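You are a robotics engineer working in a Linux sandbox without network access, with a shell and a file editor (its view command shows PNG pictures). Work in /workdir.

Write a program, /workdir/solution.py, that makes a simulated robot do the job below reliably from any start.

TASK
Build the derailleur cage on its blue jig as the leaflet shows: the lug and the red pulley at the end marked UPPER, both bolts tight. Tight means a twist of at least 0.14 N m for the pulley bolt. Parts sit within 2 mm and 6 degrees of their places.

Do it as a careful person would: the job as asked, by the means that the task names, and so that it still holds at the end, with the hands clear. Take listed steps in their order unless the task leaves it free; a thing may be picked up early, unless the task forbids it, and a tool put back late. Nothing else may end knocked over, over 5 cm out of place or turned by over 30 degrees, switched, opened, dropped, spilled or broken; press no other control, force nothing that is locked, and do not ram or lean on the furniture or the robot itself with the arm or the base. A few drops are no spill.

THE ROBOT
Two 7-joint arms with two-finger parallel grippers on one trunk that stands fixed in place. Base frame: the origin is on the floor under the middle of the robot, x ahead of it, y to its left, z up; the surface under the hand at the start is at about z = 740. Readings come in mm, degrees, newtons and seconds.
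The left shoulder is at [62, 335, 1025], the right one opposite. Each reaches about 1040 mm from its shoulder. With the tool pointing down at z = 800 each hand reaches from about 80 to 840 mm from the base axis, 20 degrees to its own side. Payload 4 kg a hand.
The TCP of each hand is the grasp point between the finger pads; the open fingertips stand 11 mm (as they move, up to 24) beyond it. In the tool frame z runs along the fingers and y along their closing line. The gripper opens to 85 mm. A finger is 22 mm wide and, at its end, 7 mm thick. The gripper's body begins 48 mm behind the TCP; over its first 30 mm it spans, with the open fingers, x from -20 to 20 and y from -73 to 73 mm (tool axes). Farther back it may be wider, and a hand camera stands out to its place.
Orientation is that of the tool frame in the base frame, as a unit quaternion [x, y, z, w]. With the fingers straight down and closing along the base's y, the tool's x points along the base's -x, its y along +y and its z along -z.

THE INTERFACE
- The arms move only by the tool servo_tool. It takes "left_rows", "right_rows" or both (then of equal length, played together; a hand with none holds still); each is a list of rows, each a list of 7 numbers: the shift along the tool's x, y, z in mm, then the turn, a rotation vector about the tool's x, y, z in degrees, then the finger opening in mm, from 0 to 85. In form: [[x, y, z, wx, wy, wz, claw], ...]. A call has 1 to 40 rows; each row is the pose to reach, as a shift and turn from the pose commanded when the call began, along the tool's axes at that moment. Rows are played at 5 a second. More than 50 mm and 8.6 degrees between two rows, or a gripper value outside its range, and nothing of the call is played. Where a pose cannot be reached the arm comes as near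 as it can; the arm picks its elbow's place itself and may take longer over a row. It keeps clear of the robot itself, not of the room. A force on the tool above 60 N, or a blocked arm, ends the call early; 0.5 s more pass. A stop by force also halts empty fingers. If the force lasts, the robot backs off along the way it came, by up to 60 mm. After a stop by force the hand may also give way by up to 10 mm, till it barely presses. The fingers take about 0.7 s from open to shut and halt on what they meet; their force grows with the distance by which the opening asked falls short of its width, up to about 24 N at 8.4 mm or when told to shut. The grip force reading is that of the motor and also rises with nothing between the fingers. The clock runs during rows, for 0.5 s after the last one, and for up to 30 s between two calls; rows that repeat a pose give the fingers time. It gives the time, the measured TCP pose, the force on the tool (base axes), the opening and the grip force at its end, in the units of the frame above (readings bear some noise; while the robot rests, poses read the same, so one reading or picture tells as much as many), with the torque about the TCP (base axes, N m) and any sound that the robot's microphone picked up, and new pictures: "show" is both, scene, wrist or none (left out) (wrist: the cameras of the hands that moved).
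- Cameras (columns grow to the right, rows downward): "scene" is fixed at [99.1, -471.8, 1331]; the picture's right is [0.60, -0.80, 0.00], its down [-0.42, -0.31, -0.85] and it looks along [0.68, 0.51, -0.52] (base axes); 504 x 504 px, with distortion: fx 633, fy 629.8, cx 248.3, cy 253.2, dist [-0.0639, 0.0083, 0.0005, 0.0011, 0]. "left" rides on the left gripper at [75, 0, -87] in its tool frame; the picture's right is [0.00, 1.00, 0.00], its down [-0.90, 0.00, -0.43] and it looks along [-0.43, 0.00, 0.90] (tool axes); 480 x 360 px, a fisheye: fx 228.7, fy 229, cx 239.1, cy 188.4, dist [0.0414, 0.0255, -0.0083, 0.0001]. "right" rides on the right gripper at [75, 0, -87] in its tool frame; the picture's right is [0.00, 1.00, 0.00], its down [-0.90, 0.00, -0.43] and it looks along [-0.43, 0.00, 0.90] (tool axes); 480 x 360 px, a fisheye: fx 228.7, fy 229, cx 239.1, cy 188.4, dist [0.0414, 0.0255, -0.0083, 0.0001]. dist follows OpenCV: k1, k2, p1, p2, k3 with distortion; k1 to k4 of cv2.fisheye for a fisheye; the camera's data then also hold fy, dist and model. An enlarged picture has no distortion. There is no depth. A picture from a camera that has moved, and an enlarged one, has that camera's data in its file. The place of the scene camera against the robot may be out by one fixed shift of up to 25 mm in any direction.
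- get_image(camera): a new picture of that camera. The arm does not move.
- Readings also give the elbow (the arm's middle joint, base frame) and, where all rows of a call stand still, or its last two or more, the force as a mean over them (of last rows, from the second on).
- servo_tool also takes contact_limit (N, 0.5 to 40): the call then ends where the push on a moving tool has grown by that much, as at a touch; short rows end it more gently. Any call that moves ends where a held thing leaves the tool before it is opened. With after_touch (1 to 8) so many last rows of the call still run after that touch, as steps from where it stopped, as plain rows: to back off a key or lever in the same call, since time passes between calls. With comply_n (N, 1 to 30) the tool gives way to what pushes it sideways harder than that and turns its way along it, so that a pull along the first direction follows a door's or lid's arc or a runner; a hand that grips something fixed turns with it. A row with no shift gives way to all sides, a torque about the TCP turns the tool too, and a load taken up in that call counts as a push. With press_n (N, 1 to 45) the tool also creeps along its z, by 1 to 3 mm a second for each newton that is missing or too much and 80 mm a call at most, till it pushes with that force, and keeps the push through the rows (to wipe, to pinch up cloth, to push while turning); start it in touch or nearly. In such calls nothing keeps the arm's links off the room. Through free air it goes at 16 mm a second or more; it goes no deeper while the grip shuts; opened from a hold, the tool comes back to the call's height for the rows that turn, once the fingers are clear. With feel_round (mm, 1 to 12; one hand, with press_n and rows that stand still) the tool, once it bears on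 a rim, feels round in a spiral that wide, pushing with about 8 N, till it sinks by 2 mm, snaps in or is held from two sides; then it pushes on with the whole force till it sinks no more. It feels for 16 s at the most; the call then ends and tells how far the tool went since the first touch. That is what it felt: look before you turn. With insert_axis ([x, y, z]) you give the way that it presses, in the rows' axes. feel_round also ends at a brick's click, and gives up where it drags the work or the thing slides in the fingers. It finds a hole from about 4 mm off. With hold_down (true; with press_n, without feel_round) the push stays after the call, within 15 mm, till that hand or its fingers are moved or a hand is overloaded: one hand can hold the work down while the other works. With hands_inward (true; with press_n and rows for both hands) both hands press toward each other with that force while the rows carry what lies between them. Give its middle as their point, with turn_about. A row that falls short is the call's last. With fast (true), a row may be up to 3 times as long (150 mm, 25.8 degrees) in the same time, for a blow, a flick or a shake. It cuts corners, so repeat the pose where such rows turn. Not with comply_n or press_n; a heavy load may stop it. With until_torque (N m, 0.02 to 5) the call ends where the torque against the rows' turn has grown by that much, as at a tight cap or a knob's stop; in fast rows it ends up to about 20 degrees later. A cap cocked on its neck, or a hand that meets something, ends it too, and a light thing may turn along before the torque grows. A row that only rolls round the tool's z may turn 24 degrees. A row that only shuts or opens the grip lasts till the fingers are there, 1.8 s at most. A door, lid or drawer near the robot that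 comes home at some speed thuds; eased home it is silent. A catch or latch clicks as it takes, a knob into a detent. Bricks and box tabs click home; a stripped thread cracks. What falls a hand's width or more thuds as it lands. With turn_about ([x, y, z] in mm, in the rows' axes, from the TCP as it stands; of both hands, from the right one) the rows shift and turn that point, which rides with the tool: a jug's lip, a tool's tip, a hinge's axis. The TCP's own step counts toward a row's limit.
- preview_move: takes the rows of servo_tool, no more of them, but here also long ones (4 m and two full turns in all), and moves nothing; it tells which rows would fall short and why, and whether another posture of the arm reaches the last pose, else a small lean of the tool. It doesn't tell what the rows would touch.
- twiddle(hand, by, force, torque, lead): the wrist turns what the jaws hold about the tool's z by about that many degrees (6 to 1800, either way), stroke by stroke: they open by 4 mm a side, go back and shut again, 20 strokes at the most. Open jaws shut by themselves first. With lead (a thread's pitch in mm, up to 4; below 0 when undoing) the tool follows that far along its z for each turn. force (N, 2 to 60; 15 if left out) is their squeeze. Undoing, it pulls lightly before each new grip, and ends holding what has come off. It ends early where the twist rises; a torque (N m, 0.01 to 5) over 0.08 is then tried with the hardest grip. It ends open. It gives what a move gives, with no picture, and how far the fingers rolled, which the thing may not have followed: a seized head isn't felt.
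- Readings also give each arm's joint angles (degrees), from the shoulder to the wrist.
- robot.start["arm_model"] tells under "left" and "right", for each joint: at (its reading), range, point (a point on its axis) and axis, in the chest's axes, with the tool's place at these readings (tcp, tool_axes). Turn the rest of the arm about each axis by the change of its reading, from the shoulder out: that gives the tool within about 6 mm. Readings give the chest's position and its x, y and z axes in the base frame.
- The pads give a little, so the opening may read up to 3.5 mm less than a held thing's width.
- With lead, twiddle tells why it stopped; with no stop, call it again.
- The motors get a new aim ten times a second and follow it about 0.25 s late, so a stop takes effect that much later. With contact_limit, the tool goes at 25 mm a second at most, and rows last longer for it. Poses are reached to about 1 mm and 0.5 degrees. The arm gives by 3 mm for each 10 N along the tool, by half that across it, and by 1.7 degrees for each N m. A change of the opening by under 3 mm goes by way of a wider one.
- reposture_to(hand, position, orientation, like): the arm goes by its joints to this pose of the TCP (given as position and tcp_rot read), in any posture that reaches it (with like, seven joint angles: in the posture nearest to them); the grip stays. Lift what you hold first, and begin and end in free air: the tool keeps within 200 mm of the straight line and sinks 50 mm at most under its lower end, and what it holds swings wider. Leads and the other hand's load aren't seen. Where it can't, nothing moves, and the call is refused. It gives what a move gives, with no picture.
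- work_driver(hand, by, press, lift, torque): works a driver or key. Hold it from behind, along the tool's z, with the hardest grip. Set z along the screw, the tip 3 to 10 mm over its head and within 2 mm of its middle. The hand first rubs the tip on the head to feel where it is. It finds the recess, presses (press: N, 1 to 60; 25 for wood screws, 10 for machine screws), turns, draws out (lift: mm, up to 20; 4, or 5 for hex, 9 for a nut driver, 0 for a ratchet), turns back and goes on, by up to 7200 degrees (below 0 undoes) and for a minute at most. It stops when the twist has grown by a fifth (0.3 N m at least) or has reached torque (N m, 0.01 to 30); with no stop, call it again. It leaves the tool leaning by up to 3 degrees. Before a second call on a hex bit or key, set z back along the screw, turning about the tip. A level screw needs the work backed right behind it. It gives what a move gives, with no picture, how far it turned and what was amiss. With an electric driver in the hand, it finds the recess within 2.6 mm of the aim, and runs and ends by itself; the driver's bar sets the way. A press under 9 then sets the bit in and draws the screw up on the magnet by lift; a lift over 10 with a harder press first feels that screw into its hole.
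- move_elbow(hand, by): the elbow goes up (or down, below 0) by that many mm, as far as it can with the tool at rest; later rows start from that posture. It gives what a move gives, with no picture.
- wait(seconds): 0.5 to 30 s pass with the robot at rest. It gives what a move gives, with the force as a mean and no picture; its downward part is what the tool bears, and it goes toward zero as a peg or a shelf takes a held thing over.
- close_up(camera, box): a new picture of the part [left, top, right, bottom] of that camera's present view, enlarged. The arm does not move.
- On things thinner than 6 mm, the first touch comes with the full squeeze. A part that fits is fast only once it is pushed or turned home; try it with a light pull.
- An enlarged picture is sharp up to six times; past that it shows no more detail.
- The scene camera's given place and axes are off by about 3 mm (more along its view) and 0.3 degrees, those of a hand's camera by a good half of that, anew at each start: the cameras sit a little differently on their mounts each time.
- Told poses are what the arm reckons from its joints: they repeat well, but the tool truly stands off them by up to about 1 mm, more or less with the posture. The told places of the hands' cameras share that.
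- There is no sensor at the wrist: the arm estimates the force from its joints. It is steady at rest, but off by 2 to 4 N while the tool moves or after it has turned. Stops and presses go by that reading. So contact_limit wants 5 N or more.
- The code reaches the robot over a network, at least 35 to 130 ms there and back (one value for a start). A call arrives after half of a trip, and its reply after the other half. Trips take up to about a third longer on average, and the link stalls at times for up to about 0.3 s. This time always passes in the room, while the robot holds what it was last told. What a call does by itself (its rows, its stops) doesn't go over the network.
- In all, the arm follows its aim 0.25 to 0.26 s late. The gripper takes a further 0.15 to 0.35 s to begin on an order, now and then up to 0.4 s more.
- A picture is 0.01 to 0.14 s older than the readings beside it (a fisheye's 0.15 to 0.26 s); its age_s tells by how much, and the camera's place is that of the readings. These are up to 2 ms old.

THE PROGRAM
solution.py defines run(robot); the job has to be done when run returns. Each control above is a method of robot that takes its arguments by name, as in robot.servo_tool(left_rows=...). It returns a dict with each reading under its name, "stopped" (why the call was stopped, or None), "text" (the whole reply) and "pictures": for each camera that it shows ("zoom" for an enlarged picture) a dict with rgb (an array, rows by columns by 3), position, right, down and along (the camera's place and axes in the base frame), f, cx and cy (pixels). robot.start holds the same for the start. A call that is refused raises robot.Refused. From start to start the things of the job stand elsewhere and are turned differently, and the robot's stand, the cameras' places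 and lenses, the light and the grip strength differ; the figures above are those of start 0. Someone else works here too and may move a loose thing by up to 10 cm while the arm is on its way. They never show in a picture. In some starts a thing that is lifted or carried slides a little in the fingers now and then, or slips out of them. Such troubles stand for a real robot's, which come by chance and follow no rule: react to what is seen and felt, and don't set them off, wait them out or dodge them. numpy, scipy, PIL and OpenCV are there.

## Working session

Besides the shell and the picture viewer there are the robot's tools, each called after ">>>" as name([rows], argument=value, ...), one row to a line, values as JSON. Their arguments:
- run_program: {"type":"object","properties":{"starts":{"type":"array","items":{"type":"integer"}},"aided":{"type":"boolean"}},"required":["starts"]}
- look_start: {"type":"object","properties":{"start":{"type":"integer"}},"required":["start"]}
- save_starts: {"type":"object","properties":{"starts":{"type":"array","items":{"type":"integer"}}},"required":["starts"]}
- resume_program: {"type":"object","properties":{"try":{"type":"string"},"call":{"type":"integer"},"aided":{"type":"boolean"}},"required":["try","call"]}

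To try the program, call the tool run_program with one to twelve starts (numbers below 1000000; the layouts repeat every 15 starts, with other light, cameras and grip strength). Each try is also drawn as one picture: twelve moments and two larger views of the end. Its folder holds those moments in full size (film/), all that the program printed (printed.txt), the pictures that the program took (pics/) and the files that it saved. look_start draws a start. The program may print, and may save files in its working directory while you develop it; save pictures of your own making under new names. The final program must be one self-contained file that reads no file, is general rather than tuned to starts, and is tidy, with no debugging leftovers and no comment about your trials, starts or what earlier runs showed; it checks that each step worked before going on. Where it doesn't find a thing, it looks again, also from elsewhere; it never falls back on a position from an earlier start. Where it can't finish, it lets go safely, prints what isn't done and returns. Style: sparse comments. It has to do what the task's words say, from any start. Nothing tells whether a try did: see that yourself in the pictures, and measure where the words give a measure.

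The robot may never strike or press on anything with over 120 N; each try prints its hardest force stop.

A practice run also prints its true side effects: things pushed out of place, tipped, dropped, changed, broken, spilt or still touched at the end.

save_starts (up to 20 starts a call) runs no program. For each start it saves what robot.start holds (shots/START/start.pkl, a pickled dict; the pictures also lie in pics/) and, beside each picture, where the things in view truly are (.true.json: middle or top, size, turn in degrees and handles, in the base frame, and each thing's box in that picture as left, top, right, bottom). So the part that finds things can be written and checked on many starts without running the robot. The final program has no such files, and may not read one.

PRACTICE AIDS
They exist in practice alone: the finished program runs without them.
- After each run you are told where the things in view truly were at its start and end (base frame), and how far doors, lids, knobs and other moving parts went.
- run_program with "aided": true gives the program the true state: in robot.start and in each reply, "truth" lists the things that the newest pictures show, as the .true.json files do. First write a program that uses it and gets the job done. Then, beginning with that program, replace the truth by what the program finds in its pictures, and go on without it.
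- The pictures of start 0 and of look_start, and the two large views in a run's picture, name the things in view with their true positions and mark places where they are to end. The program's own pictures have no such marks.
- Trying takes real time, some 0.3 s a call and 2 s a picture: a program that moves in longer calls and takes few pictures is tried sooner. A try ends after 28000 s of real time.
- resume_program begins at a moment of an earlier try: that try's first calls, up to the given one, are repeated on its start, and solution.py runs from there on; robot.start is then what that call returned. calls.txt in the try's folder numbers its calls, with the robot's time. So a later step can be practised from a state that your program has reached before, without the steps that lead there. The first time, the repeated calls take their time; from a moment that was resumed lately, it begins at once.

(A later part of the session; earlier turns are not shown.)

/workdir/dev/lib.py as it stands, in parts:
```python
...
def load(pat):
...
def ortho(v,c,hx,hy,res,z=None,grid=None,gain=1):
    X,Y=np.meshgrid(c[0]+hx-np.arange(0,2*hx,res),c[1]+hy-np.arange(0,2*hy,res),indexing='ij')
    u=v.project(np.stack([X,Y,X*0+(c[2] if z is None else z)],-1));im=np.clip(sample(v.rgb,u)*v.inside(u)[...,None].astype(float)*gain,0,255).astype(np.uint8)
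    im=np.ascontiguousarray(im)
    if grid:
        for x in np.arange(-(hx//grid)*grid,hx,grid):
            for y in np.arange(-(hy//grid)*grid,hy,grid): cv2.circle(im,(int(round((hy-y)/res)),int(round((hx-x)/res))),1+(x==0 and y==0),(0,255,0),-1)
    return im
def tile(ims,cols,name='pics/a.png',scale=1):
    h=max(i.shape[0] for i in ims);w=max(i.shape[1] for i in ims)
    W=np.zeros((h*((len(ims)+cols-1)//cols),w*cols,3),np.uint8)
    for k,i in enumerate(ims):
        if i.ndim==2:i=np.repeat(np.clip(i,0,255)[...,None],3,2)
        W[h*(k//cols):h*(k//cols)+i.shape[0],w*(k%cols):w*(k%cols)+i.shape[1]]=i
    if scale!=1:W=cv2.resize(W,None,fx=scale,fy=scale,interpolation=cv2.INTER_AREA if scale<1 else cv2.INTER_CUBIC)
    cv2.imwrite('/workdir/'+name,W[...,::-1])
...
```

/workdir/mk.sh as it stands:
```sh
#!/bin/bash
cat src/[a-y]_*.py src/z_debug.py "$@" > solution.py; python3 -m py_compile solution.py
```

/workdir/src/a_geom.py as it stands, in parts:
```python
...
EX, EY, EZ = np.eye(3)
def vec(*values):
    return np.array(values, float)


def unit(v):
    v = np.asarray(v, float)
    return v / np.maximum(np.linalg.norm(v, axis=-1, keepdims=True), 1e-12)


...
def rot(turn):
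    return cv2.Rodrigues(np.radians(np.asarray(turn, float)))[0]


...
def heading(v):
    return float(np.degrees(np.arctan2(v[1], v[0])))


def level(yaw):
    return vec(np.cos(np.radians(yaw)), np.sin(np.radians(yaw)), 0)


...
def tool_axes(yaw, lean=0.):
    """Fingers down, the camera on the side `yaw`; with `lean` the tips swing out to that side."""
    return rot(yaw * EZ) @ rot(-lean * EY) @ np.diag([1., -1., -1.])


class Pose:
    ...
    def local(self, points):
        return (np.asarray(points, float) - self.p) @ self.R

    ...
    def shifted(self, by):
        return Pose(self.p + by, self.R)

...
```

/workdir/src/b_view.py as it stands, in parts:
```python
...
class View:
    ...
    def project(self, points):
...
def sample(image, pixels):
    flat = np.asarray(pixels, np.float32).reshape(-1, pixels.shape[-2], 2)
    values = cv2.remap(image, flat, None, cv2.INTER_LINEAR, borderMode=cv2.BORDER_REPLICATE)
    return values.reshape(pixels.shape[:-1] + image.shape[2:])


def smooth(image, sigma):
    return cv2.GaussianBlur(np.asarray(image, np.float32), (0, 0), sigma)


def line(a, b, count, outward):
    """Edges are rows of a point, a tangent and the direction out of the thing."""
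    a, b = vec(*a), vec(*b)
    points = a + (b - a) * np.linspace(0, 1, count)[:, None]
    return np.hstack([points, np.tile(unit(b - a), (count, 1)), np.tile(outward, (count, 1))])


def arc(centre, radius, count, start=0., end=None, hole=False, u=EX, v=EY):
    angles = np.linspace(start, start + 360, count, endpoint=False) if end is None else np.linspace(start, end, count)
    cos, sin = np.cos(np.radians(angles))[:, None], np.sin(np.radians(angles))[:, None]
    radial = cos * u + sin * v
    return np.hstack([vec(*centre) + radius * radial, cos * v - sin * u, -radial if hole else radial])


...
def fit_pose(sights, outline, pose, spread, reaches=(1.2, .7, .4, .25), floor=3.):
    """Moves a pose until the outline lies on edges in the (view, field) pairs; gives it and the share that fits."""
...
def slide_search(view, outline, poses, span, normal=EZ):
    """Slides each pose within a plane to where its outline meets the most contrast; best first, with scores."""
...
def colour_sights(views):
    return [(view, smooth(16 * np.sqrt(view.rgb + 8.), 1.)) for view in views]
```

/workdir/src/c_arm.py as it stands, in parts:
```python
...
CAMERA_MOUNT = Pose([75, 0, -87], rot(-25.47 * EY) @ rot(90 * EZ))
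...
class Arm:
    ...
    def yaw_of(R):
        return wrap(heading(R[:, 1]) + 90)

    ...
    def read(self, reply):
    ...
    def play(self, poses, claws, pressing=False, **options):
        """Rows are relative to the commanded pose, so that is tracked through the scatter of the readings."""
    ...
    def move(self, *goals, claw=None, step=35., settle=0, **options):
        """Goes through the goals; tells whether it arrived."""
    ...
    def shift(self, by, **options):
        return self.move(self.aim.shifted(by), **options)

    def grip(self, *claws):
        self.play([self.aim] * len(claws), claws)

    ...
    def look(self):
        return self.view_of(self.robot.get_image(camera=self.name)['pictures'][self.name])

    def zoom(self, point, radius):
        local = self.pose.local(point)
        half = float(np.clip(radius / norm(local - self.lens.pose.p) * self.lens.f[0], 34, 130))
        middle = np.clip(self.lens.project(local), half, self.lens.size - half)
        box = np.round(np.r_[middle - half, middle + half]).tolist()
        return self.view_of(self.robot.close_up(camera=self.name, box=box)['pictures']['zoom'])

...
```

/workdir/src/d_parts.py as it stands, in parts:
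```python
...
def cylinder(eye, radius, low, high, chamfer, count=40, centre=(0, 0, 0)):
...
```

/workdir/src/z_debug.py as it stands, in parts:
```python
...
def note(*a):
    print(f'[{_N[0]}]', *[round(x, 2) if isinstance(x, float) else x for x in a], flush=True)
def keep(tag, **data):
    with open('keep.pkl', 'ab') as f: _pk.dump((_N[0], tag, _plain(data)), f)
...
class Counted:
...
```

View /workdir/pics/a.png

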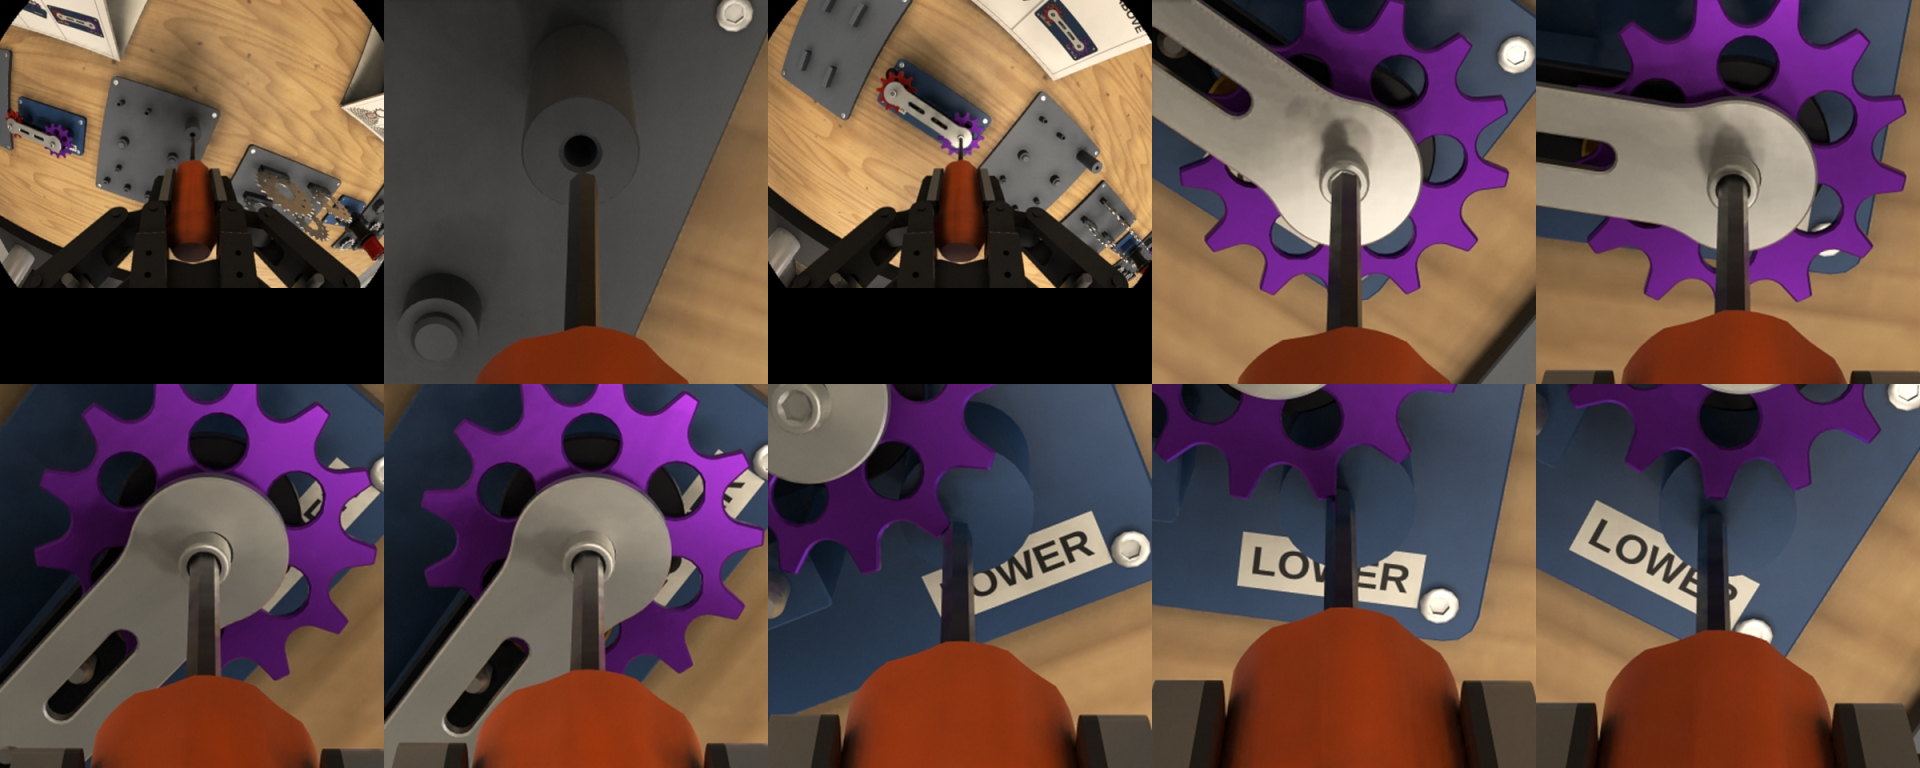

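```bash
cd /workdir && cat > dev/e9.py <<'EOF'
def byaw(robot):
    robot.get_image(camera='left')
    b=[t for t in robot.truth if t['name']=='pulley bolt' and t['centre'][2]>770]
    o=[t for t in robot.truth if t['name']=='outer cage plate']
    return b[0]['yaw'],o[0]['yaw'],b[0]['yaw']-o[0]['yaw']
def run(robot):
    robot=Counted(robot)
    L=Arm(robot,'left');L.claw=14;R=Arm(robot,'right')
    for tq in (.03,.06,.12):
        R.move(Pose(R.aim.p,tool_axes(60)))
        R.move(Pose(R.aim.p,tool_axes(-60)),until_torque=tq);note('air',tq,R.yaw)
        R.move(Pose([700,-300,1000],tool_axes(170,-35)))
        R.move(Pose([700,-300,1000],tool_axes(100,-35)),until_torque=tq);note('air lean',tq,R.yaw)
        R.move(Pose([560,-300,1000],tool_axes(60)))
    c=vec(638.5,176,813.4)
    L.move(Pose(c,tool_axes(110)),claw=14)
    L.grip(6,6,6);note('F',L.reply['left_grasp_force'])
    L.move(Pose(c,tool_axes(-110)),pressing=True);note(byaw(robot))
    L.grip(14,14);c[2]-=.4
    L.move(Pose(c,tool_axes(130)),claw=14)
    y=130
    for cl,d in ((6,110),(4,40),(2,40),(0,40)):
        L.grip(cl,cl,cl);f=L.reply['left_grasp_force']
        y-=d;L.move(Pose(c,tool_axes(y)),pressing=True);note(cl,f,L.reply['left_grasp_force'],byaw(robot))
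    for tq in (.08,.12,.15,.17,.19,.22,.26):
        L.grip(14,14);L.move(Pose(c,tool_axes(30)));L.grip(0,0,0)
        L.play([Pose(c,tool_axes(30-2*k)) for k in range(1,20)],[0]*19,pressing=True,until_torque=tq);note(tq,L.yaw_of(L.pose.R),byaw(robot))
EOF
./mk.sh dev/e3lib.py dev/e9.py
```

```text
(no output)
```

>>> resume_program(try="010_start10", call=208, aided=true)

```text
start 10: the program ran to its end; ended at 496 s after 76 calls; force stops 0; side effects: cg inner is still touched; cg bolt is still touched; picture: runs/018_start10/film.png
truly, at the start (base frame, mm): outer cage plate middle [601.0, 314.0, 767.0], turned -90.0 degrees; inner cage plate middle [698.0, 314.0, 761.0], turned -87.0 degrees; upper pulley middle [658.0, -15.0, 762.0], turned -90.0 degrees; pulley bush middle [610.0, -15.0, 762.0], turned -90.0 degrees; dust shield middle [576.0, 2.0, 761.0], turned -90.0 degrees; dust shield middle [576.0, -74.0, 761.0], turned -90.0 degrees; lower pulley middle [658.0, -93.0, 762.0], turned -90.0 degrees; pulley bush middle [610.0, -95.0, 762.0], turned -90.0 degrees; dust shield middle [576.0, -36.0, 761.0], turned -90.0 degrees; dust shield middle [576.0, -112.0, 761.0], turned -89.0 degrees; pulley bolt middle [740.0, 66.0, 747.0], turned -81.0 degrees; pulley bolt middle [759.0, -34.0, 747.0], turned -26.0 degrees; nineteen tooth sprocket middle [578.0, -256.0, 788.0], turned 90.0 degrees; hex driver middle [718.0, -103.0, 815.0], turned -90.0 degrees; seventeen tooth sprocket middle [633.0, -256.0, 784.0], turned 90.0 degrees; twenty-five tooth sprocket middle [687.0, -257.0, 801.0], turned 90.0 degrees
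truly, at the end (base frame, mm): outer cage plate middle [641.0, 135.0, 781.0], turned -92.0 degrees; inner cage plate middle [637.0, 130.0, 787.0], turned -92.0 degrees; upper pulley middle [639.0, 176.0, 781.0], turned -92.0 degrees; lower pulley middle [637.0, 85.0, 780.0], turned -58.0 degrees; pulley bolt middle [639.0, 176.0, 787.0], turned -47.0 degrees; pulley bolt middle [759.0, -34.0, 747.0], turned -26.0 degrees; nineteen tooth sprocket middle [578.0, -256.0, 788.0], turned 90.0 degrees; seventeen tooth sprocket middle [633.0, -256.0, 784.0], turned 90.0 degrees; twenty-one tooth sprocket middle [633.0, -372.0, 793.0], turned 90.0 degrees; fifteen tooth sprocket middle [578.0, -372.0, 780.0], turned 90.0 degrees; twenty-five tooth sprocket middle [687.0, -257.0, 801.0], turned 90.0 degrees; leaflet middle [886.0, 219.0, 873.0], turned -96.0 degrees; twenty-three tooth sprocket middle [688.0, -372.0, 797.0], turned 90.0 degrees; hex driver middle [718.0, -103.0, 815.0], turned -90.0 degrees; thirteen tooth sprocket middle [556.0, -640.0, 765.0], turned -99.0 degrees; cassette spacer middle [700.0, -640.0, 765.0], turned -90.0 degrees
[4] air 0.03 -60.0
[7]   servo_tool stopped in row 2 (right hand): the torque grew by the amount asked; the commanded pose is now the measured one
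[7] air lean 0.03 167.19
[10] air 0.06 -60.0
[13]   servo_tool stopped in row 2 (right hand): the torque grew by the amount asked; the commanded pose is now the measured one
[13] air lean 0.06 169.66
[16] air 0.12 -60.0
[19] air lean 0.12 100.0
[23] F 5.0
[26] (58.0, -90.0, 148.0)
[32] 6 7.1 7.6 (-35.0, -90.0, 55.0)
[35] 4 24.3 23.2 (-44.0, -92.0, 48.0)
[38] 2 21.9 22.8 (-44.0, -91.0, 47.0)
[41] 0 22.8 24.4 (-45.0, -91.0, 46.0)
[45]   servo_tool stopped in row 13 (left hand): the torque grew by the amount asked; the commanded pose is now the measured one
[46] 0.08 7.0 (-44.0, -90.0, 46.0)
[50]   servo_tool stopped in row 8 (left hand): the torque grew by the amount asked; the commanded pose is now the measured one
[51] 0.12 17.38 (-44.0, -90.0, 46.0)
[56] 0.15 -8.02 (-45.0, -90.0, 45.0)
[61] 0.17 -8.15 (-45.0, -91.0, 46.0)
[65]   servo_tool stopped in row 11 (left hand): the torque grew by the amount asked; the commanded pose is now the measured one
[66] 0.19 12.05 (-46.0, -91.0, 45.0)
[70]   servo_tool stopped in row 4 (left hand): the torque grew by the amount asked; the commanded pose is now the measured one
[71] 0.22 25.54 (-46.0, -91.0, 45.0)
[76] 0.26 -7.68 (-47.0, -92.0, 45.0)
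```

```bash
cd /workdir && python3 - <<'EOF'
exec(open('dev/lib.py').read())
S=[pickle.load(open(f'shots/{k}/start.pkl','rb')) for k in range(15)]
for s in S[:15:2]: print(s['chest position'],s['chest axes'][0],s['left_position'],s['right_position'],s['pictures']['scene']['position'])
tile([np.asarray(s['pictures']['scene']['rgb']) for s in S],5,scale=.75)
EOF
```

```text
[0.0, 0.1, 1024.8] [1.0, 0.0004, 0.0] [452.5, 82.9, 1096.4] [489.7, -361.0, 994.2] [  99.1 -471.8 1331. ]
[0.1, -0.2, 1024.8] [1.0, 0.0004, 0.0] [451.4, 85.8, 1094.7] [458.5, -361.0, 1041.7] [ 136.4 -458.8 1476.5]
[0.1, 0.1, 1024.7] [1.0, 0.0004, 0.0] [441.3, 129.5, 1041.9] [478.0, -258.7, 1070.5] [ 448.1    9.4 1677.3]
[-0.0, 0.1, 1024.8] [1.0, 0.0004, 0.0] [438.5, 139.5, 1063.6] [442.6, -315.7, 1046.9] [ 219.8 -993.4 1510.1]
[-0.1, 0.1, 1024.7] [1.0, 0.0004, 0.0] [507.6, 194.1, 1018.7] [474.6, -264.6, 1059.9] [ 351.4 -653.8 1327.3]
[0.2, -0.2, 1024.8] [1.0, 0.0004, 0.0] [467.9, 277.0, 1065.8] [519.5, -158.9, 1007.2] [ 311.5  146.3 1698.9]
[-0.1, 0.1, 1024.8] [1.0, 0.0, 0.0] [498.8, 215.1, 993.8] [491.4, -232.1, 1029.7] [ 288.8 -665.1 1762.7]
[-0.2, 0.1, 1024.8] [1.0, 0.0004, 0.0] [523.5, 146.6, 1029.2] [487.3, -240.1, 1016.4] [ 156.7 -826.8 1572.6]
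```

View /workdir/pics/a.png

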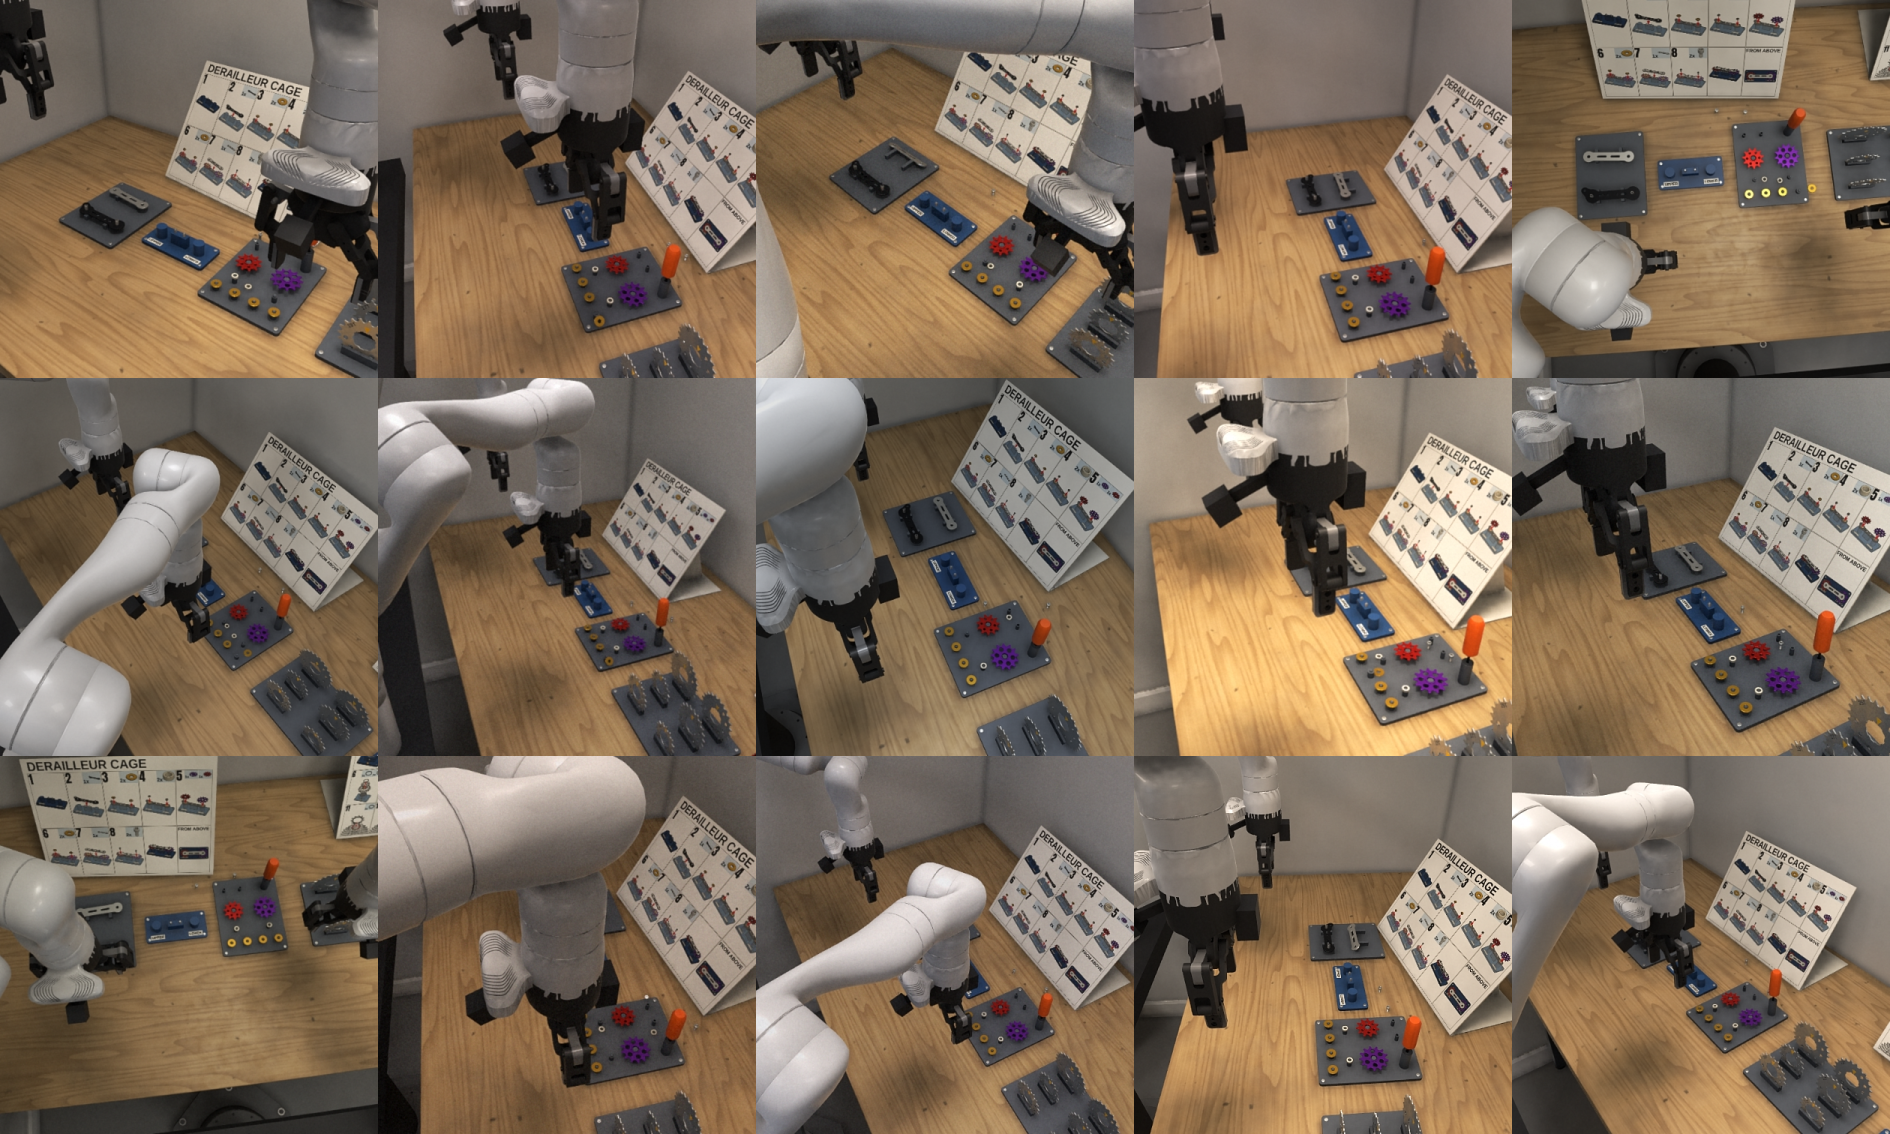

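```bash
cd /workdir && cat > dev/e10.py <<'EOF'
def byaw(robot,cam='left'):
    robot.get_image(camera=cam)
    return [(t['name'][:3],t['centre'][:2],t['yaw'],t['tilt'],t['foot_top_z'][0]) for t in robot.truth if t['name'] in('pulley bolt','outer cage plate','hex driver') and (t['centre'][1]>100 or t['name'][0]=='h')]
def bit_outline(eye):
    toward=heading(eye)
    out=level(toward+90)
    return np.vstack([line(2.15*s*out+1.5*EZ,2.15*s*out+16*EZ,14,s*out) for s in (-1,1)]+[arc((0,0,.2),1.9,12,toward-50,toward+50)])
def head_top(eye):
    return np.vstack([arc((0,0,0),2.8,24,hole=True),cylinder(eye,4,-6,0,.45,40)])
def run(robot):
    robot=Counted(robot)
    R=Arm(robot,'right');R.claw=16;L=Arm(robot,'left')
    R.lens.pose=Pose(CAMERA_MOUNT.p+[2.1,-.87,-2],rot([.06,-.02,-.06])@CAMERA_MOUNT.R)
    L.lens.pose=Pose(CAMERA_MOUNT.p+[-1.17,1.01,-1.83],rot([-.03,-.07,.12])@CAMERA_MOUNT.R)
    th=22
    T=tool_axes(20,th);d=vec(717,-103,748.5);g=Pose(d+90*EZ-5*T[:,2],T)
    R.move(Pose([600,40,930],T),claw=45)
    R.move(g.shifted(85*EZ),g,step=15,settle=1)
    R.grip(0,0,0);tip=R.pose.local(d);note(R.opening,byaw(robot,'right'))
    R.shift(65*EZ,step=6);note(R.opening,byaw(robot,'right'))
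    keep('own',views=[R.look()])
    c=vec(639,176,794.5);TL=tool_axes(0,20)
    L.move(Pose(c+[0,195,190]-TL@CAMERA_MOUNT.p,TL),claw=0,settle=2)
    v=L.zoom(c,10);head,sh=fit_pose(colour_sights([v]),head_top,slide_search(v,head_top,[Pose(c)],3)[0][1],(3,3,.01,.01,.01,.01));note('head',head.p,sh)
    keep('head',views=[v],fit=head)
    yaw=85
    def at(h):T=tool_axes(yaw,th);return Pose(c+h*EZ-T@tip,T)
    def see():
        v=L.zoom(head.p,10);g=Pose(R.pose(tip))
        p,sh=fit_pose([(v,-smooth(v.rgb.mean(2),.8))],bit_outline,slide_search(v,bit_outline,[g],4)[0][1],(5,5,.01,2,2,.01));keep('bit',views=[v],fit=p,guess=g)
        note('bit',p.p-head.p,'guess',g.p-head.p,sh,p.axis);return p.p
    R.move(at(20),at(4),settle=2);note(R.joints,byaw(robot))
    tip=R.pose.local(see());c=head.p.copy()
    R.move(at(2),settle=2);tip=R.pose.local(see())
    R.move(at(-4),step=1,contact_limit=7,pressing=True);note(R.force);see()
    z=R.pose(tip)[2]-c[2]
    for k in range(24):
        yaw-=5
        R.move(at(-2.5),pressing=True,settle=1);note(yaw,R.pose(tip)-c,R.force,R.torque[2],R.opening,*byaw(robot))
        if k%4==0:see()
    yaw+=6;R.move(at(-2.5),pressing=True,settle=1);note(R.force,byaw(robot))
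    R.move(at(3),step=1,settle=1);note(R.force,byaw(robot));see()
EOF
./mk.sh dev/e3lib.py dev/e10.py
```

```text
(no output)
```

>>> resume_program(try="016_start10", call=385, aided=true)

```text
start 10: the program ran to its end; ended at 681 s after 78 calls; force stops 0; side effects: cg driver is still touched; picture: runs/019_start10/film.png
truly, at the start (base frame, mm): outer cage plate middle [601.0, 314.0, 767.0], turned -90.0 degrees; inner cage plate middle [698.0, 314.0, 761.0], turned -87.0 degrees; upper pulley middle [658.0, -15.0, 762.0], turned -90.0 degrees; pulley bush middle [610.0, -15.0, 762.0], turned -90.0 degrees; dust shield middle [576.0, 2.0, 761.0], turned -90.0 degrees; dust shield middle [576.0, -74.0, 761.0], turned -90.0 degrees; lower pulley middle [658.0, -93.0, 762.0], turned -90.0 degrees; pulley bush middle [610.0, -95.0, 762.0], turned -90.0 degrees; dust shield middle [576.0, -36.0, 761.0], turned -90.0 degrees; dust shield middle [576.0, -112.0, 761.0], turned -89.0 degrees; pulley bolt middle [740.0, 66.0, 747.0], turned -81.0 degrees; pulley bolt middle [759.0, -34.0, 747.0], turned -26.0 degrees; nineteen tooth sprocket middle [578.0, -256.0, 788.0], turned 90.0 degrees; hex driver middle [718.0, -103.0, 815.0], turned -90.0 degrees; seventeen tooth sprocket middle [633.0, -256.0, 784.0], turned 90.0 degrees; twenty-five tooth sprocket middle [687.0, -257.0, 801.0], turned 90.0 degrees
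truly, at the end (base frame, mm): outer cage plate middle [641.0, 134.0, 781.0], turned -90.0 degrees; inner cage plate middle [638.0, 129.0, 788.0], turned -90.0 degrees; upper pulley middle [639.0, 176.0, 782.0], turned -91.0 degrees; dust shield middle [639.0, 176.0, 779.0], turned -91.0 degrees; lower pulley middle [638.0, 84.0, 780.0], turned -57.0 degrees; dust shield middle [635.0, 99.0, 778.0], turned -38.0 degrees; pulley bolt middle [638.0, 176.0, 787.0], turned -49.0 degrees; pulley bolt middle [638.0, 84.0, 787.0], turned 19.0 degrees; hex driver middle [636.0, 175.0, 860.0], turned -131.0 degrees; leaflet middle [886.0, 219.0, 873.0], turned -96.0 degrees; seventeen tooth sprocket middle [633.0, -256.0, 784.0], turned 90.0 degrees; twenty-five tooth sprocket middle [687.0, -257.0, 801.0], turned 90.0 degrees; nineteen tooth sprocket middle [578.0, -256.0, 788.0], turned 90.0 degrees
2 ('out', [641.0, 135.0], -91.0, 0, 774.0) ('pul', [639.0, 176.0], -50.0, 0, 779.0) ('hex', [639.0, 177.0], -110.0, 1, 794.0)
[62] -10 [ 0.43 -0.44  0.09] [-0.6 -4.2  6. ] 0.25 25.2 ('out', [641.0, 135.0], -91.0, 0, 774.0) ('pul', [639.0, 176.0], -50.0, 0, 779.0) ('hex', [639.0, 177.0], -115.0, 1, 794.0)
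[64] -15 [-0.22 -0.51  0.08] [-2.2 -1.   5.2] -0.01 25.2 ('out', [641.0, 135.0], -91.0, 0, 774.0) ('pul', [639.0, 176.0], -50.0, 0, 779.0) ('hex', [639.0, 178.0], -120.0, 1, 794.0)
[66] -20 [-0.13 -0.09 -0.03] [-2.3 -1.4  6.1] 0.1 25.2 ('out', [641.0, 135.0], -91.0, 0, 774.0) ('pul', [639.0, 176.0], -50.0, 0, 779.0) ('hex', [639.0, 178.0], -125.0, 1, 794.0)
[67] bit [ 1.35  0.56 -0.03] guess [-0.13 -0.09 -0.03] 0.82 [-0.01  0.    1.  ]
[68]   servo_tool right hand out of reach, approached as far as the arm can: row 1 (row 1: joint 4 at its end (1 is at the shoulder); short by 2.0 mm and 4.0 degrees)
[69] -25 [-0.02 -0.13 -0.02] [-0.7 -0.2  4.8] 0.14 25.2 ('out', [641.0, 135.0], -91.0, 0, 774.0) ('pul', [639.0, 176.0], -50.0, 0, 779.0) ('hex', [639.0, 177.0], -126.0, 1, 794.0)
[70]   servo_tool right hand out of reach, approached as far as the arm can: row 2 (row 2: joint 4 at its end (1 is at the shoulder); short by 4.0 mm and 6.0 degrees)
[71] -30 [-1.22 -1.64 -1.38] [ 1.7 -1.3  5.9] 0.11 25.2 ('out', [641.0, 134.0], -91.0, 0, 774.0) ('pul', [639.0, 176.0], -50.0, 0, 779.0) ('hex', [637.0, 176.0], -129.0, 2, 792.0)
[72]   servo_tool right hand out of reach, approached as far as the arm can: row 1 (row 1: joint 4 at its end (1 is at the shoulder); short by 3.0 mm and 5.0 degrees)
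[73] -35 [-2.08 -1.76 -2.8 ] [ 0.  -0.7  3.4] 0.15 25.2 ('out', [641.0, 134.0], -90.0, 0, 774.0) ('pul', [638.0, 176.0], -49.0, 0, 779.0) ('hex', [636.0, 175.0], -130.0, 2, 791.0)
[74]   servo_tool right hand out of reach, approached as far as the arm can: row 1 (row 1: joint 4 at its end (1 is at the shoulder); short by 5.0 mm and 4.0 degrees)
[75] [-0.9 -1.5  2.2] [('out', [641.0, 134.0], -90.0, 0, 774.0), ('pul', [638.0, 176.0], -49.0, 0, 779.0), ('hex', [636.0, 175.0], -130.0, 2, 791.0)]
[76]   servo_tool right hand out of reach, approached as far as the arm can: row 4 (row 4: joint 4 at its end (1 is at the shoulder); short by 4.0 mm and 1.0 degrees)
[77] [-2.4  0.   1.4] [('out', [641.0, 134.0], -90.0, 0, 774.0), ('pul', [638.0, 176.0], -49.0, 0, 780.0), ('hex', [636.0, 175.0], -131.0, 2, 791.0)]
[78] bit [-0.51 -3.06 -1.88] guess [-1.88 -1.87 -1.88] 0.9 [-0.03  0.    1.  ]
```

```bash
cd /workdir && cat runs/019_start10/printed.txt | head -32 | tr -d "'," | sed 's/\.0\b//g'; python3 - <<'EOF'
exec(open('dev/lib.py').read());exec(open('dev/e10.py').read())
D=load('019*');ims=[]
for d in D:
    v=d['views'][0];im=v.rgb
    if 'fit' in d:
        o={'head':head_top,'bit':bit_outline}[d['tag']];p=d['fit']
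        u=v.project(p.p).astype(int);im=cv2.resize(im[u[1]-70:u[1]+70,u[0]-70:u[0]+70],None,fx=2.5,fy=2.5,interpolation=cv2.INTER_CUBIC)
        for q in (v.project(p(o(p.local(v.pose.p))[:,:3]))-u+70.5)*2.5-.5: cv2.circle(im,tuple(np.round(q).astype(int).tolist()),1,(0,255,0),-1)
    else: im=cv2.resize(im,(350,262))
    ims.append(im)
tile(ims,4)
EOF
```

```text
[7] 25.2 [(out [641 135] -91 0 774) (pul [639 176] -49 0 779) (hex [717 -103] -85 1 748)]
[9] 25.2 [(out [641 135] -91 0 774) (pul [639 176] -49 0 779) (hex [717 -102] -85 1 812)]
[12] head [639.9 176.3 794.5] 0.73
[14] [ 26.9  65.9 -31.1  32.2  12.4  69.8  45.1] [(out [641 135] -91 0 774) (pul [639 176] -49 0 779) (hex [639 177] -20 2 799)]
[15] bit [0.2  1.42 5.32] guess [-0.69  0.4   5.32] 0.97 [-0. -0.  1.]
[17] bit [0.1  0.56 2.6 ] guess [-0.11  0.26  2.6 ] 0.88 [-0. -0.  1.]
[18]   servo_tool stopped in row 7 (right hand): touch
[18] [-0.6  0.4  3.9]
[19] bit [ 0.1   0.75 -0.08] guess [ 0.21  1.12 -0.08] 0.97 [ 0. -0.  1.]
[21] 80 [-0.11  1.04  0.01] [-0.5 -1.   5.2] 0.01 25.2 (out [641 135] -91 0 774) (pul [639 176] -49 0 779) (hex [638 176] -25 2 794)
[22] bit [-0.2   1.06  0.01] guess [-0.11  1.04  0.01] 0.95 [-0.01 -0.    1.  ]
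[24] 75 [-0.13  1.14  0.02] [0.4 0.3 7.5] 0.01 25.2 (out [641 135] -91 0 774) (pul [639 176] -49 0 779) (hex [638 177] -30 2 794)
[26] 70 [0.15 1.28 0.02] [-1.2 -0.4  7.3] 0.04 25.2 (out [641 135] -91 0 774) (pul [639 176] -49 0 779) (hex [638 177] -35 2 794)
[28] 65 [0.06 1.06 0.  ] [-0.7 -0.4  5.4] 0.06 25.2 (out [641 135] -91 0 774) (pul [639 176] -49 0 779) (hex [638 177] -40 2 794)
[30] 60 [0.24 1.01 0.01] [ 1.  -0.1  6.2] 0.1 25.2 (out [641 135] -91 0 774) (pul [639 176] -49 0 779) (hex [638 177] -45 2 794)
[31] bit [0.51 1.03 0.01] guess [0.24 1.01 0.01] 0.88 [-0.01  0.    1.  ]
[33] 55 [0.4  0.65 0.1 ] [ 0.2 -0.4  6.6] 0.03 25.2 (out [641 135] -91 0 774) (pul [639 176] -49 0 779) (hex [639 177] -50 1 794)
[35] 50 [0.52 0.52 0.1 ] [-2.3 -0.2  5.9] -0.05 25.2 (out [641 135] -91 0 774) (pul [639 176] -49 0 779) (hex [638 177] -55 1 794)
[37] 45 [0.39 0.64 0.1 ] [-0.4 -1.2  5.1] 0.01 25.2 (out [641 135] -91 0 774) (pul [639 176] -49 0 779) (hex [639 177] -60 2 794)
[39] 40 [0.69 0.29 0.1 ] [-0.4 -0.5  6.1] -0.02 25.2 (out [641 135] -91 0 774) (pul [639 176] -49 0 779) (hex [638 177] -65 1 794)
[40] bit [0.85 0.99 0.1 ] guess [0.69 0.29 0.1 ] 0.88 [-0.01  0.    1.  ]
[42] 35 [0.34 0.06 0.09] [1.2 0.1 5. ] 0.05 25.2 (out [641 135] -91 0 774) (pul [639 176] -49 0 779) (hex [638 177] -70 1 794)
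[44] 30 [ 0.24 -0.05  0.1 ] [-2.4 -1.1  6. ] -0.03 25.2 (out [641 135] -91 0 774) (pul [639 176] -50 0 779) (hex [638 177] -75 2 794)
[46] 25 [ 0.38 -0.28  0.09] [-1.5  0.8  5.4] -0.1 25.2 (out [641 135] -91 0 774) (pul [639 176] -50 0 779) (hex [638 177] -80 1 794)
[48] 20 [ 0.64 -0.33  0.29] [-1.  -3.1  5.9] 0.02 25.2 (out [641 135] -91 0 774) (pul [639 176] -50 0 779) (hex [639 177] -85 1 794)
[49] bit [1.03 1.28 0.29] guess [ 0.64 -0.33  0.29] 0.93 [-0.01 -0.    1.  ]
[51] 15 [ 0.61 -0.2   0.29] [-0.4 -1.1  6.4] -0.04 25.2 (out [641 135] -91 0 774) (pul [639 176] -50 0 779) (hex [638 177] -90 1 794)
[53] 10 [ 0.77 -0.22 -0.  ] [-1.2 -2.   5.9] 0.03 25.2 (out [641 135] -91 0 774) (pul [639 176] -50 0 779) (hex [639 177] -95 1 794)
[55] 5 [ 0.83 -0.33 -0.  ] [-0.9 -1.8  5.5] 0.01 25.2 (out [641 135] -91 0 774) (pul [639 176] -50 0 779) (hex [639 177] -100 1 794)
[57] 0 [ 0.62 -0.54  0.1 ] [-0.7 -2.5  5. ] 0.14 25.2 (out [641 135] -91 0 774) (pul [639 176] -50 0 779) (hex [639 177] -105 1 794)
[58] bit [1.49 0.51 0.1 ] guess [ 0.62 -0.54  0.1 ] 0.75 [-0.02 -0.    1.  ]
[60] -5 [ 0.66 -0.44  0.1 ] [-0.4 -0.1  6. ] 0.05 25.2 (out [641 135] -91 0 774) (pul [639 176] -50 0 779) (hex [639 177] -110 1 794)
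```

View /workdir/pics/a.png

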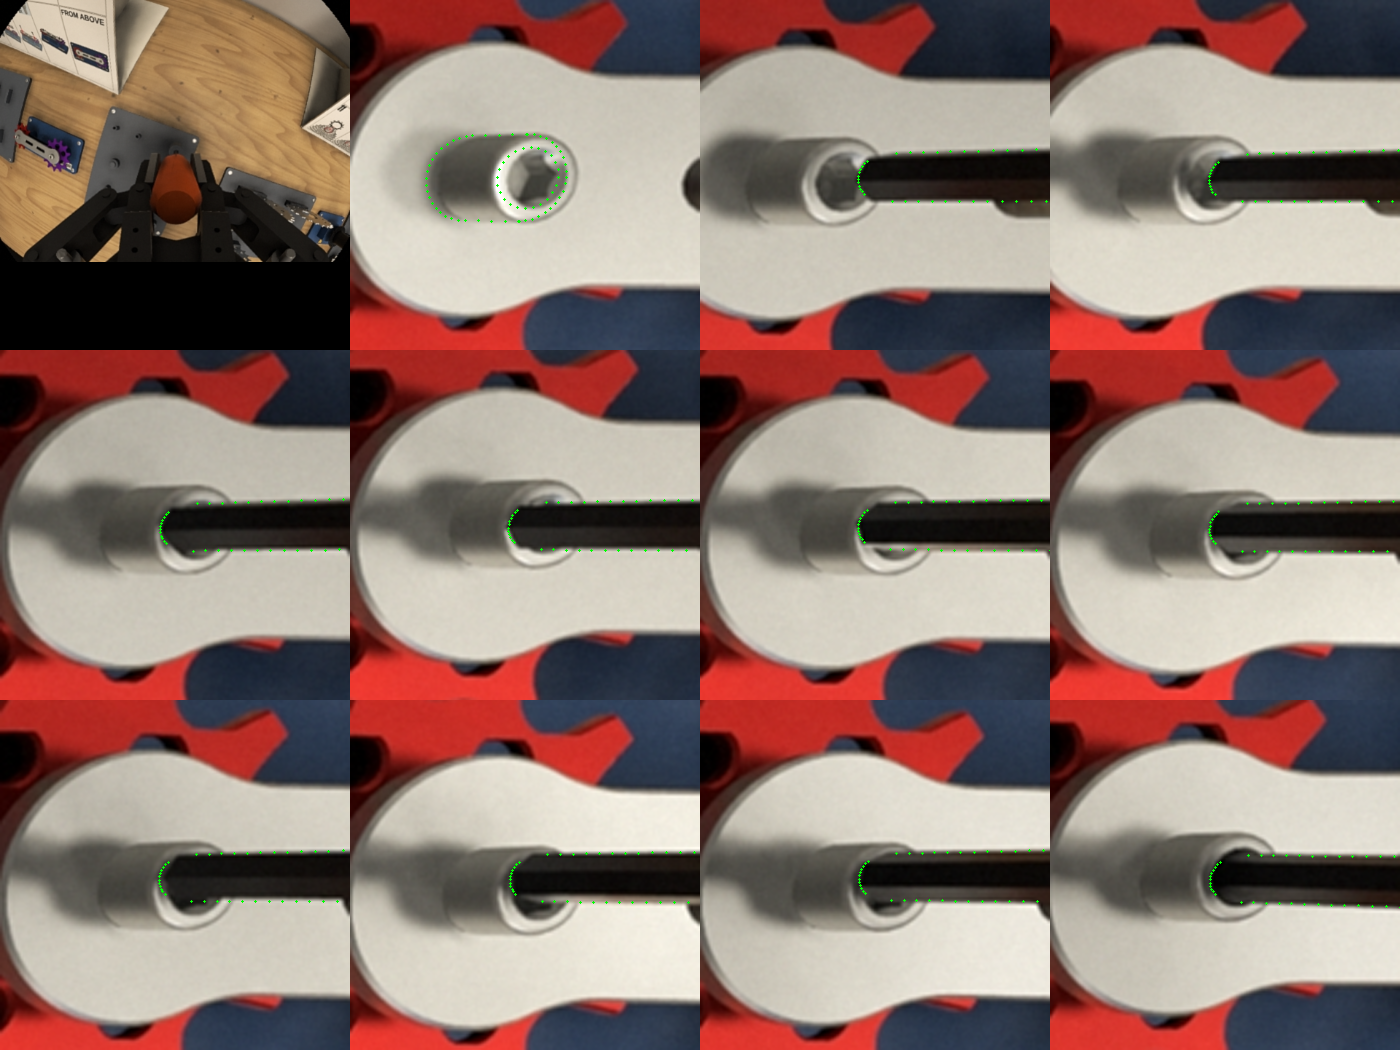

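```bash
cd /workdir && python3 - <<'EOF'
exec(open('dev/lib.py').read())
D=load('019*');v1=D[1]['views'][0]
E=load('010*')
ims=[]
for v,c in ((v1,vec(639.9,176,794.5)),(E[-1]['views'][0],vec(640,176.3,794.5)),(D[-1]['views'][0],vec(639.3,175.5,794.5))):
    ims.append(ortho(v,c,6,6,.025,grid=1))
v=D[2]['views'][0];c=D[2]['fit'].p;u=unit(np.cross(EZ,c-v.pose.p));w=unit(np.cross(c-v.pose.p,u))
S,Z=np.meshgrid(np.arange(-6,6,.025),np.arange(8,-4,-.025));im=sample(v.rgb,v.project(c+S[...,None]*u+Z[...,None]*w)).copy()
for i in range(12):
    for j in range(12):cv2.circle(im,(i*40,j*40),1,(0,255,0),-1)
tile(ims+[im],4)
EOF
```

```text
(no output)
```

View /workdir/pics/a.png

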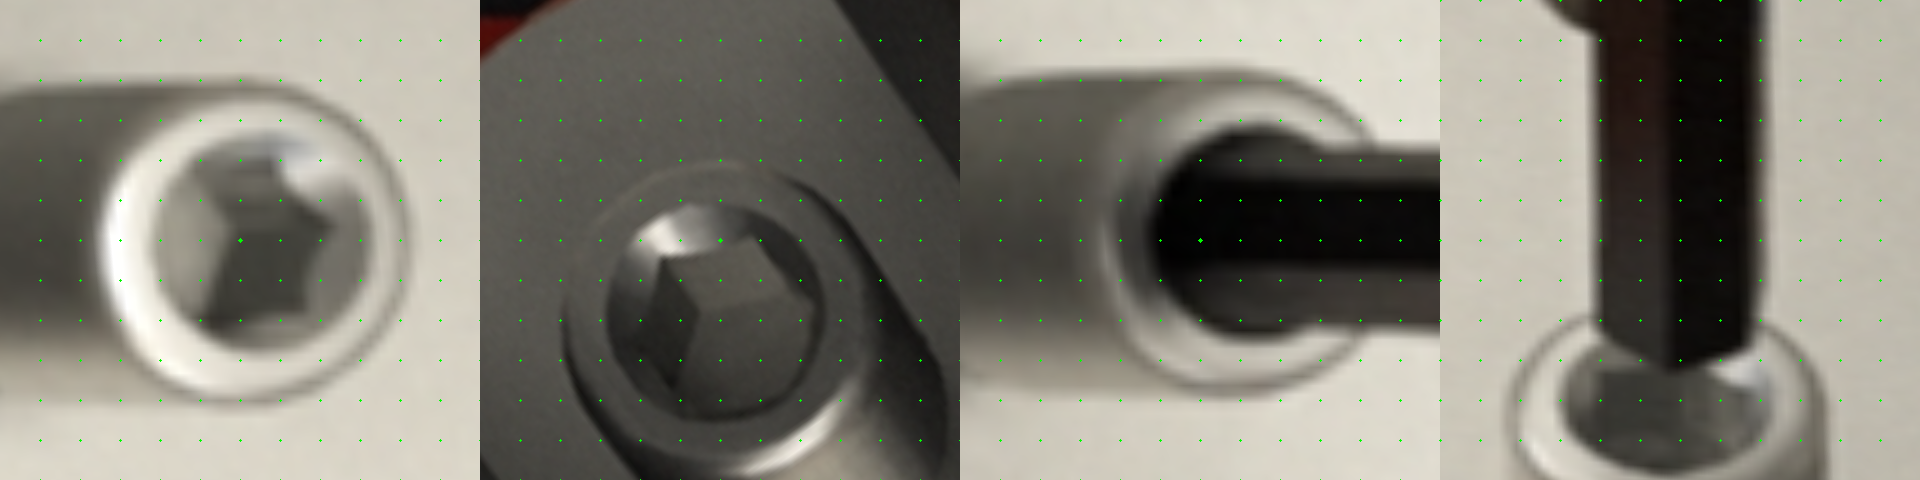

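```bash
cd /workdir && python3 - <<'EOF'
s=open('dev/e10.py').read()
s=s.replace("arc((0,0,.2),1.9,12","arc((0,0,0),2.1,12").replace("np.vstack([arc((0,0,0),2.8,24,hole=True),cylinder(eye,4,-6,0,.45,40)])","arc((0,0,0),2.75,30,hole=True)")
s=s.replace("fit_pose(colour_sights([v]),head_top","fit_pose([(v,smooth(v.rgb.mean(2),.8))],head_top").replace("yaw=85","yaw=45").replace("th=22","th=27")
a=s.index("    z=R.pose(tip)")
s=s[:a]+"""    for k in range(14):
        tip=R.pose.local(see())
        yaw+=5
        R.move(at(-2.5),pressing=True,settle=1);note(yaw,R.pose(tip)-c,R.force,*byaw(robot))
        if (R.pose(tip)-c)[2]<-1.7:break
    R.move(at(-6),step=1,contact_limit=7,pressing=True);note(R.pose(tip)-c,R.force,byaw(robot));h=(R.pose(tip)-c)[2]-1.5
    for k in range(11):
        yaw-=5
        R.move(at(h),pressing=True,settle=1);note(yaw,R.yaw_of(R.pose.R),R.pose(tip)-c,R.force,R.torque[2],R.opening,*byaw(robot))
    see()
    yaw+=6;R.move(at(h),pressing=True,settle=1);note(R.force,byaw(robot))
    R.move(at(3),step=1,settle=1);note(R.force,byaw(robot));see()
"""
open('dev/e10.py','w').write(s)
EOF
./mk.sh dev/e3lib.py dev/e10.py; echo "
_run=run
def run(r):
    _run(r);print(' '*2100)" >> solution.py
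```

```text
(no output)
```

>>> resume_program(try="016_start10", call=385, aided=true)

```text
start 10: the program ran to its end; ended at 683 s after 91 calls; force stops 0; side effects: cg driver is still touched; picture: runs/020_start10/film.png
truly, at the start (base frame, mm): outer cage plate middle [601.0, 314.0, 767.0], turned -90.0 degrees; inner cage plate middle [698.0, 314.0, 761.0], turned -87.0 degrees; upper pulley middle [658.0, -15.0, 762.0], turned -90.0 degrees; pulley bush middle [610.0, -15.0, 762.0], turned -90.0 degrees; dust shield middle [576.0, 2.0, 761.0], turned -90.0 degrees; dust shield middle [576.0, -74.0, 761.0], turned -90.0 degrees; lower pulley middle [658.0, -93.0, 762.0], turned -90.0 degrees; pulley bush middle [610.0, -95.0, 762.0], turned -90.0 degrees; dust shield middle [576.0, -36.0, 761.0], turned -90.0 degrees; dust shield middle [576.0, -112.0, 761.0], turned -89.0 degrees; pulley bolt middle [740.0, 66.0, 747.0], turned -81.0 degrees; pulley bolt middle [759.0, -34.0, 747.0], turned -26.0 degrees; nineteen tooth sprocket middle [578.0, -256.0, 788.0], turned 90.0 degrees; hex driver middle [718.0, -103.0, 815.0], turned -90.0 degrees; seventeen tooth sprocket middle [633.0, -256.0, 784.0], turned 90.0 degrees; twenty-five tooth sprocket middle [687.0, -257.0, 801.0], turned 90.0 degrees
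truly, at the end (base frame, mm): outer cage plate middle [641.0, 135.0, 781.0], turned -89.0 degrees; inner cage plate middle [638.0, 130.0, 787.0], turned -89.0 degrees; upper pulley middle [638.0, 177.0, 781.0], turned -90.0 degrees; dust shield middle [638.0, 177.0, 778.0], turned -90.0 degrees; lower pulley middle [638.0, 84.0, 780.0], turned -56.0 degrees; dust shield middle [635.0, 100.0, 778.0], turned -37.0 degrees; pulley bolt middle [637.0, 177.0, 787.0], turned -59.0 degrees; hex driver middle [637.0, 176.0, 859.0], turned -39.0 degrees; leaflet middle [886.0, 219.0, 873.0], turned -96.0 degrees; twenty-five tooth sprocket middle [687.0, -257.0, 801.0], turned 90.0 degrees
9] 0.8 [-0.01 -0.    1.  ]
[88] [-0.3 -3.   6.5] [('out', [641.0, 135.0], -91.0, 0, 774.0), ('pul', [639.0, 177.0], -61.0, 0, 779.0), ('hex', [638.0, 176.0], -40.0, 0, 791.0)]
[90] [ 1.5 -2.6  5. ] [('out', [641.0, 135.0], -89.0, 0, 774.0), ('pul', [637.0, 177.0], -59.0, 0, 779.0), ('hex', [637.0, 176.0], -39.0, 0, 791.0)]
[91] bit [-0.73 -1.64 -1.39] guess [-1.02 -1.14 -1.39] 0.78 [ 0. -0.  1.]
```

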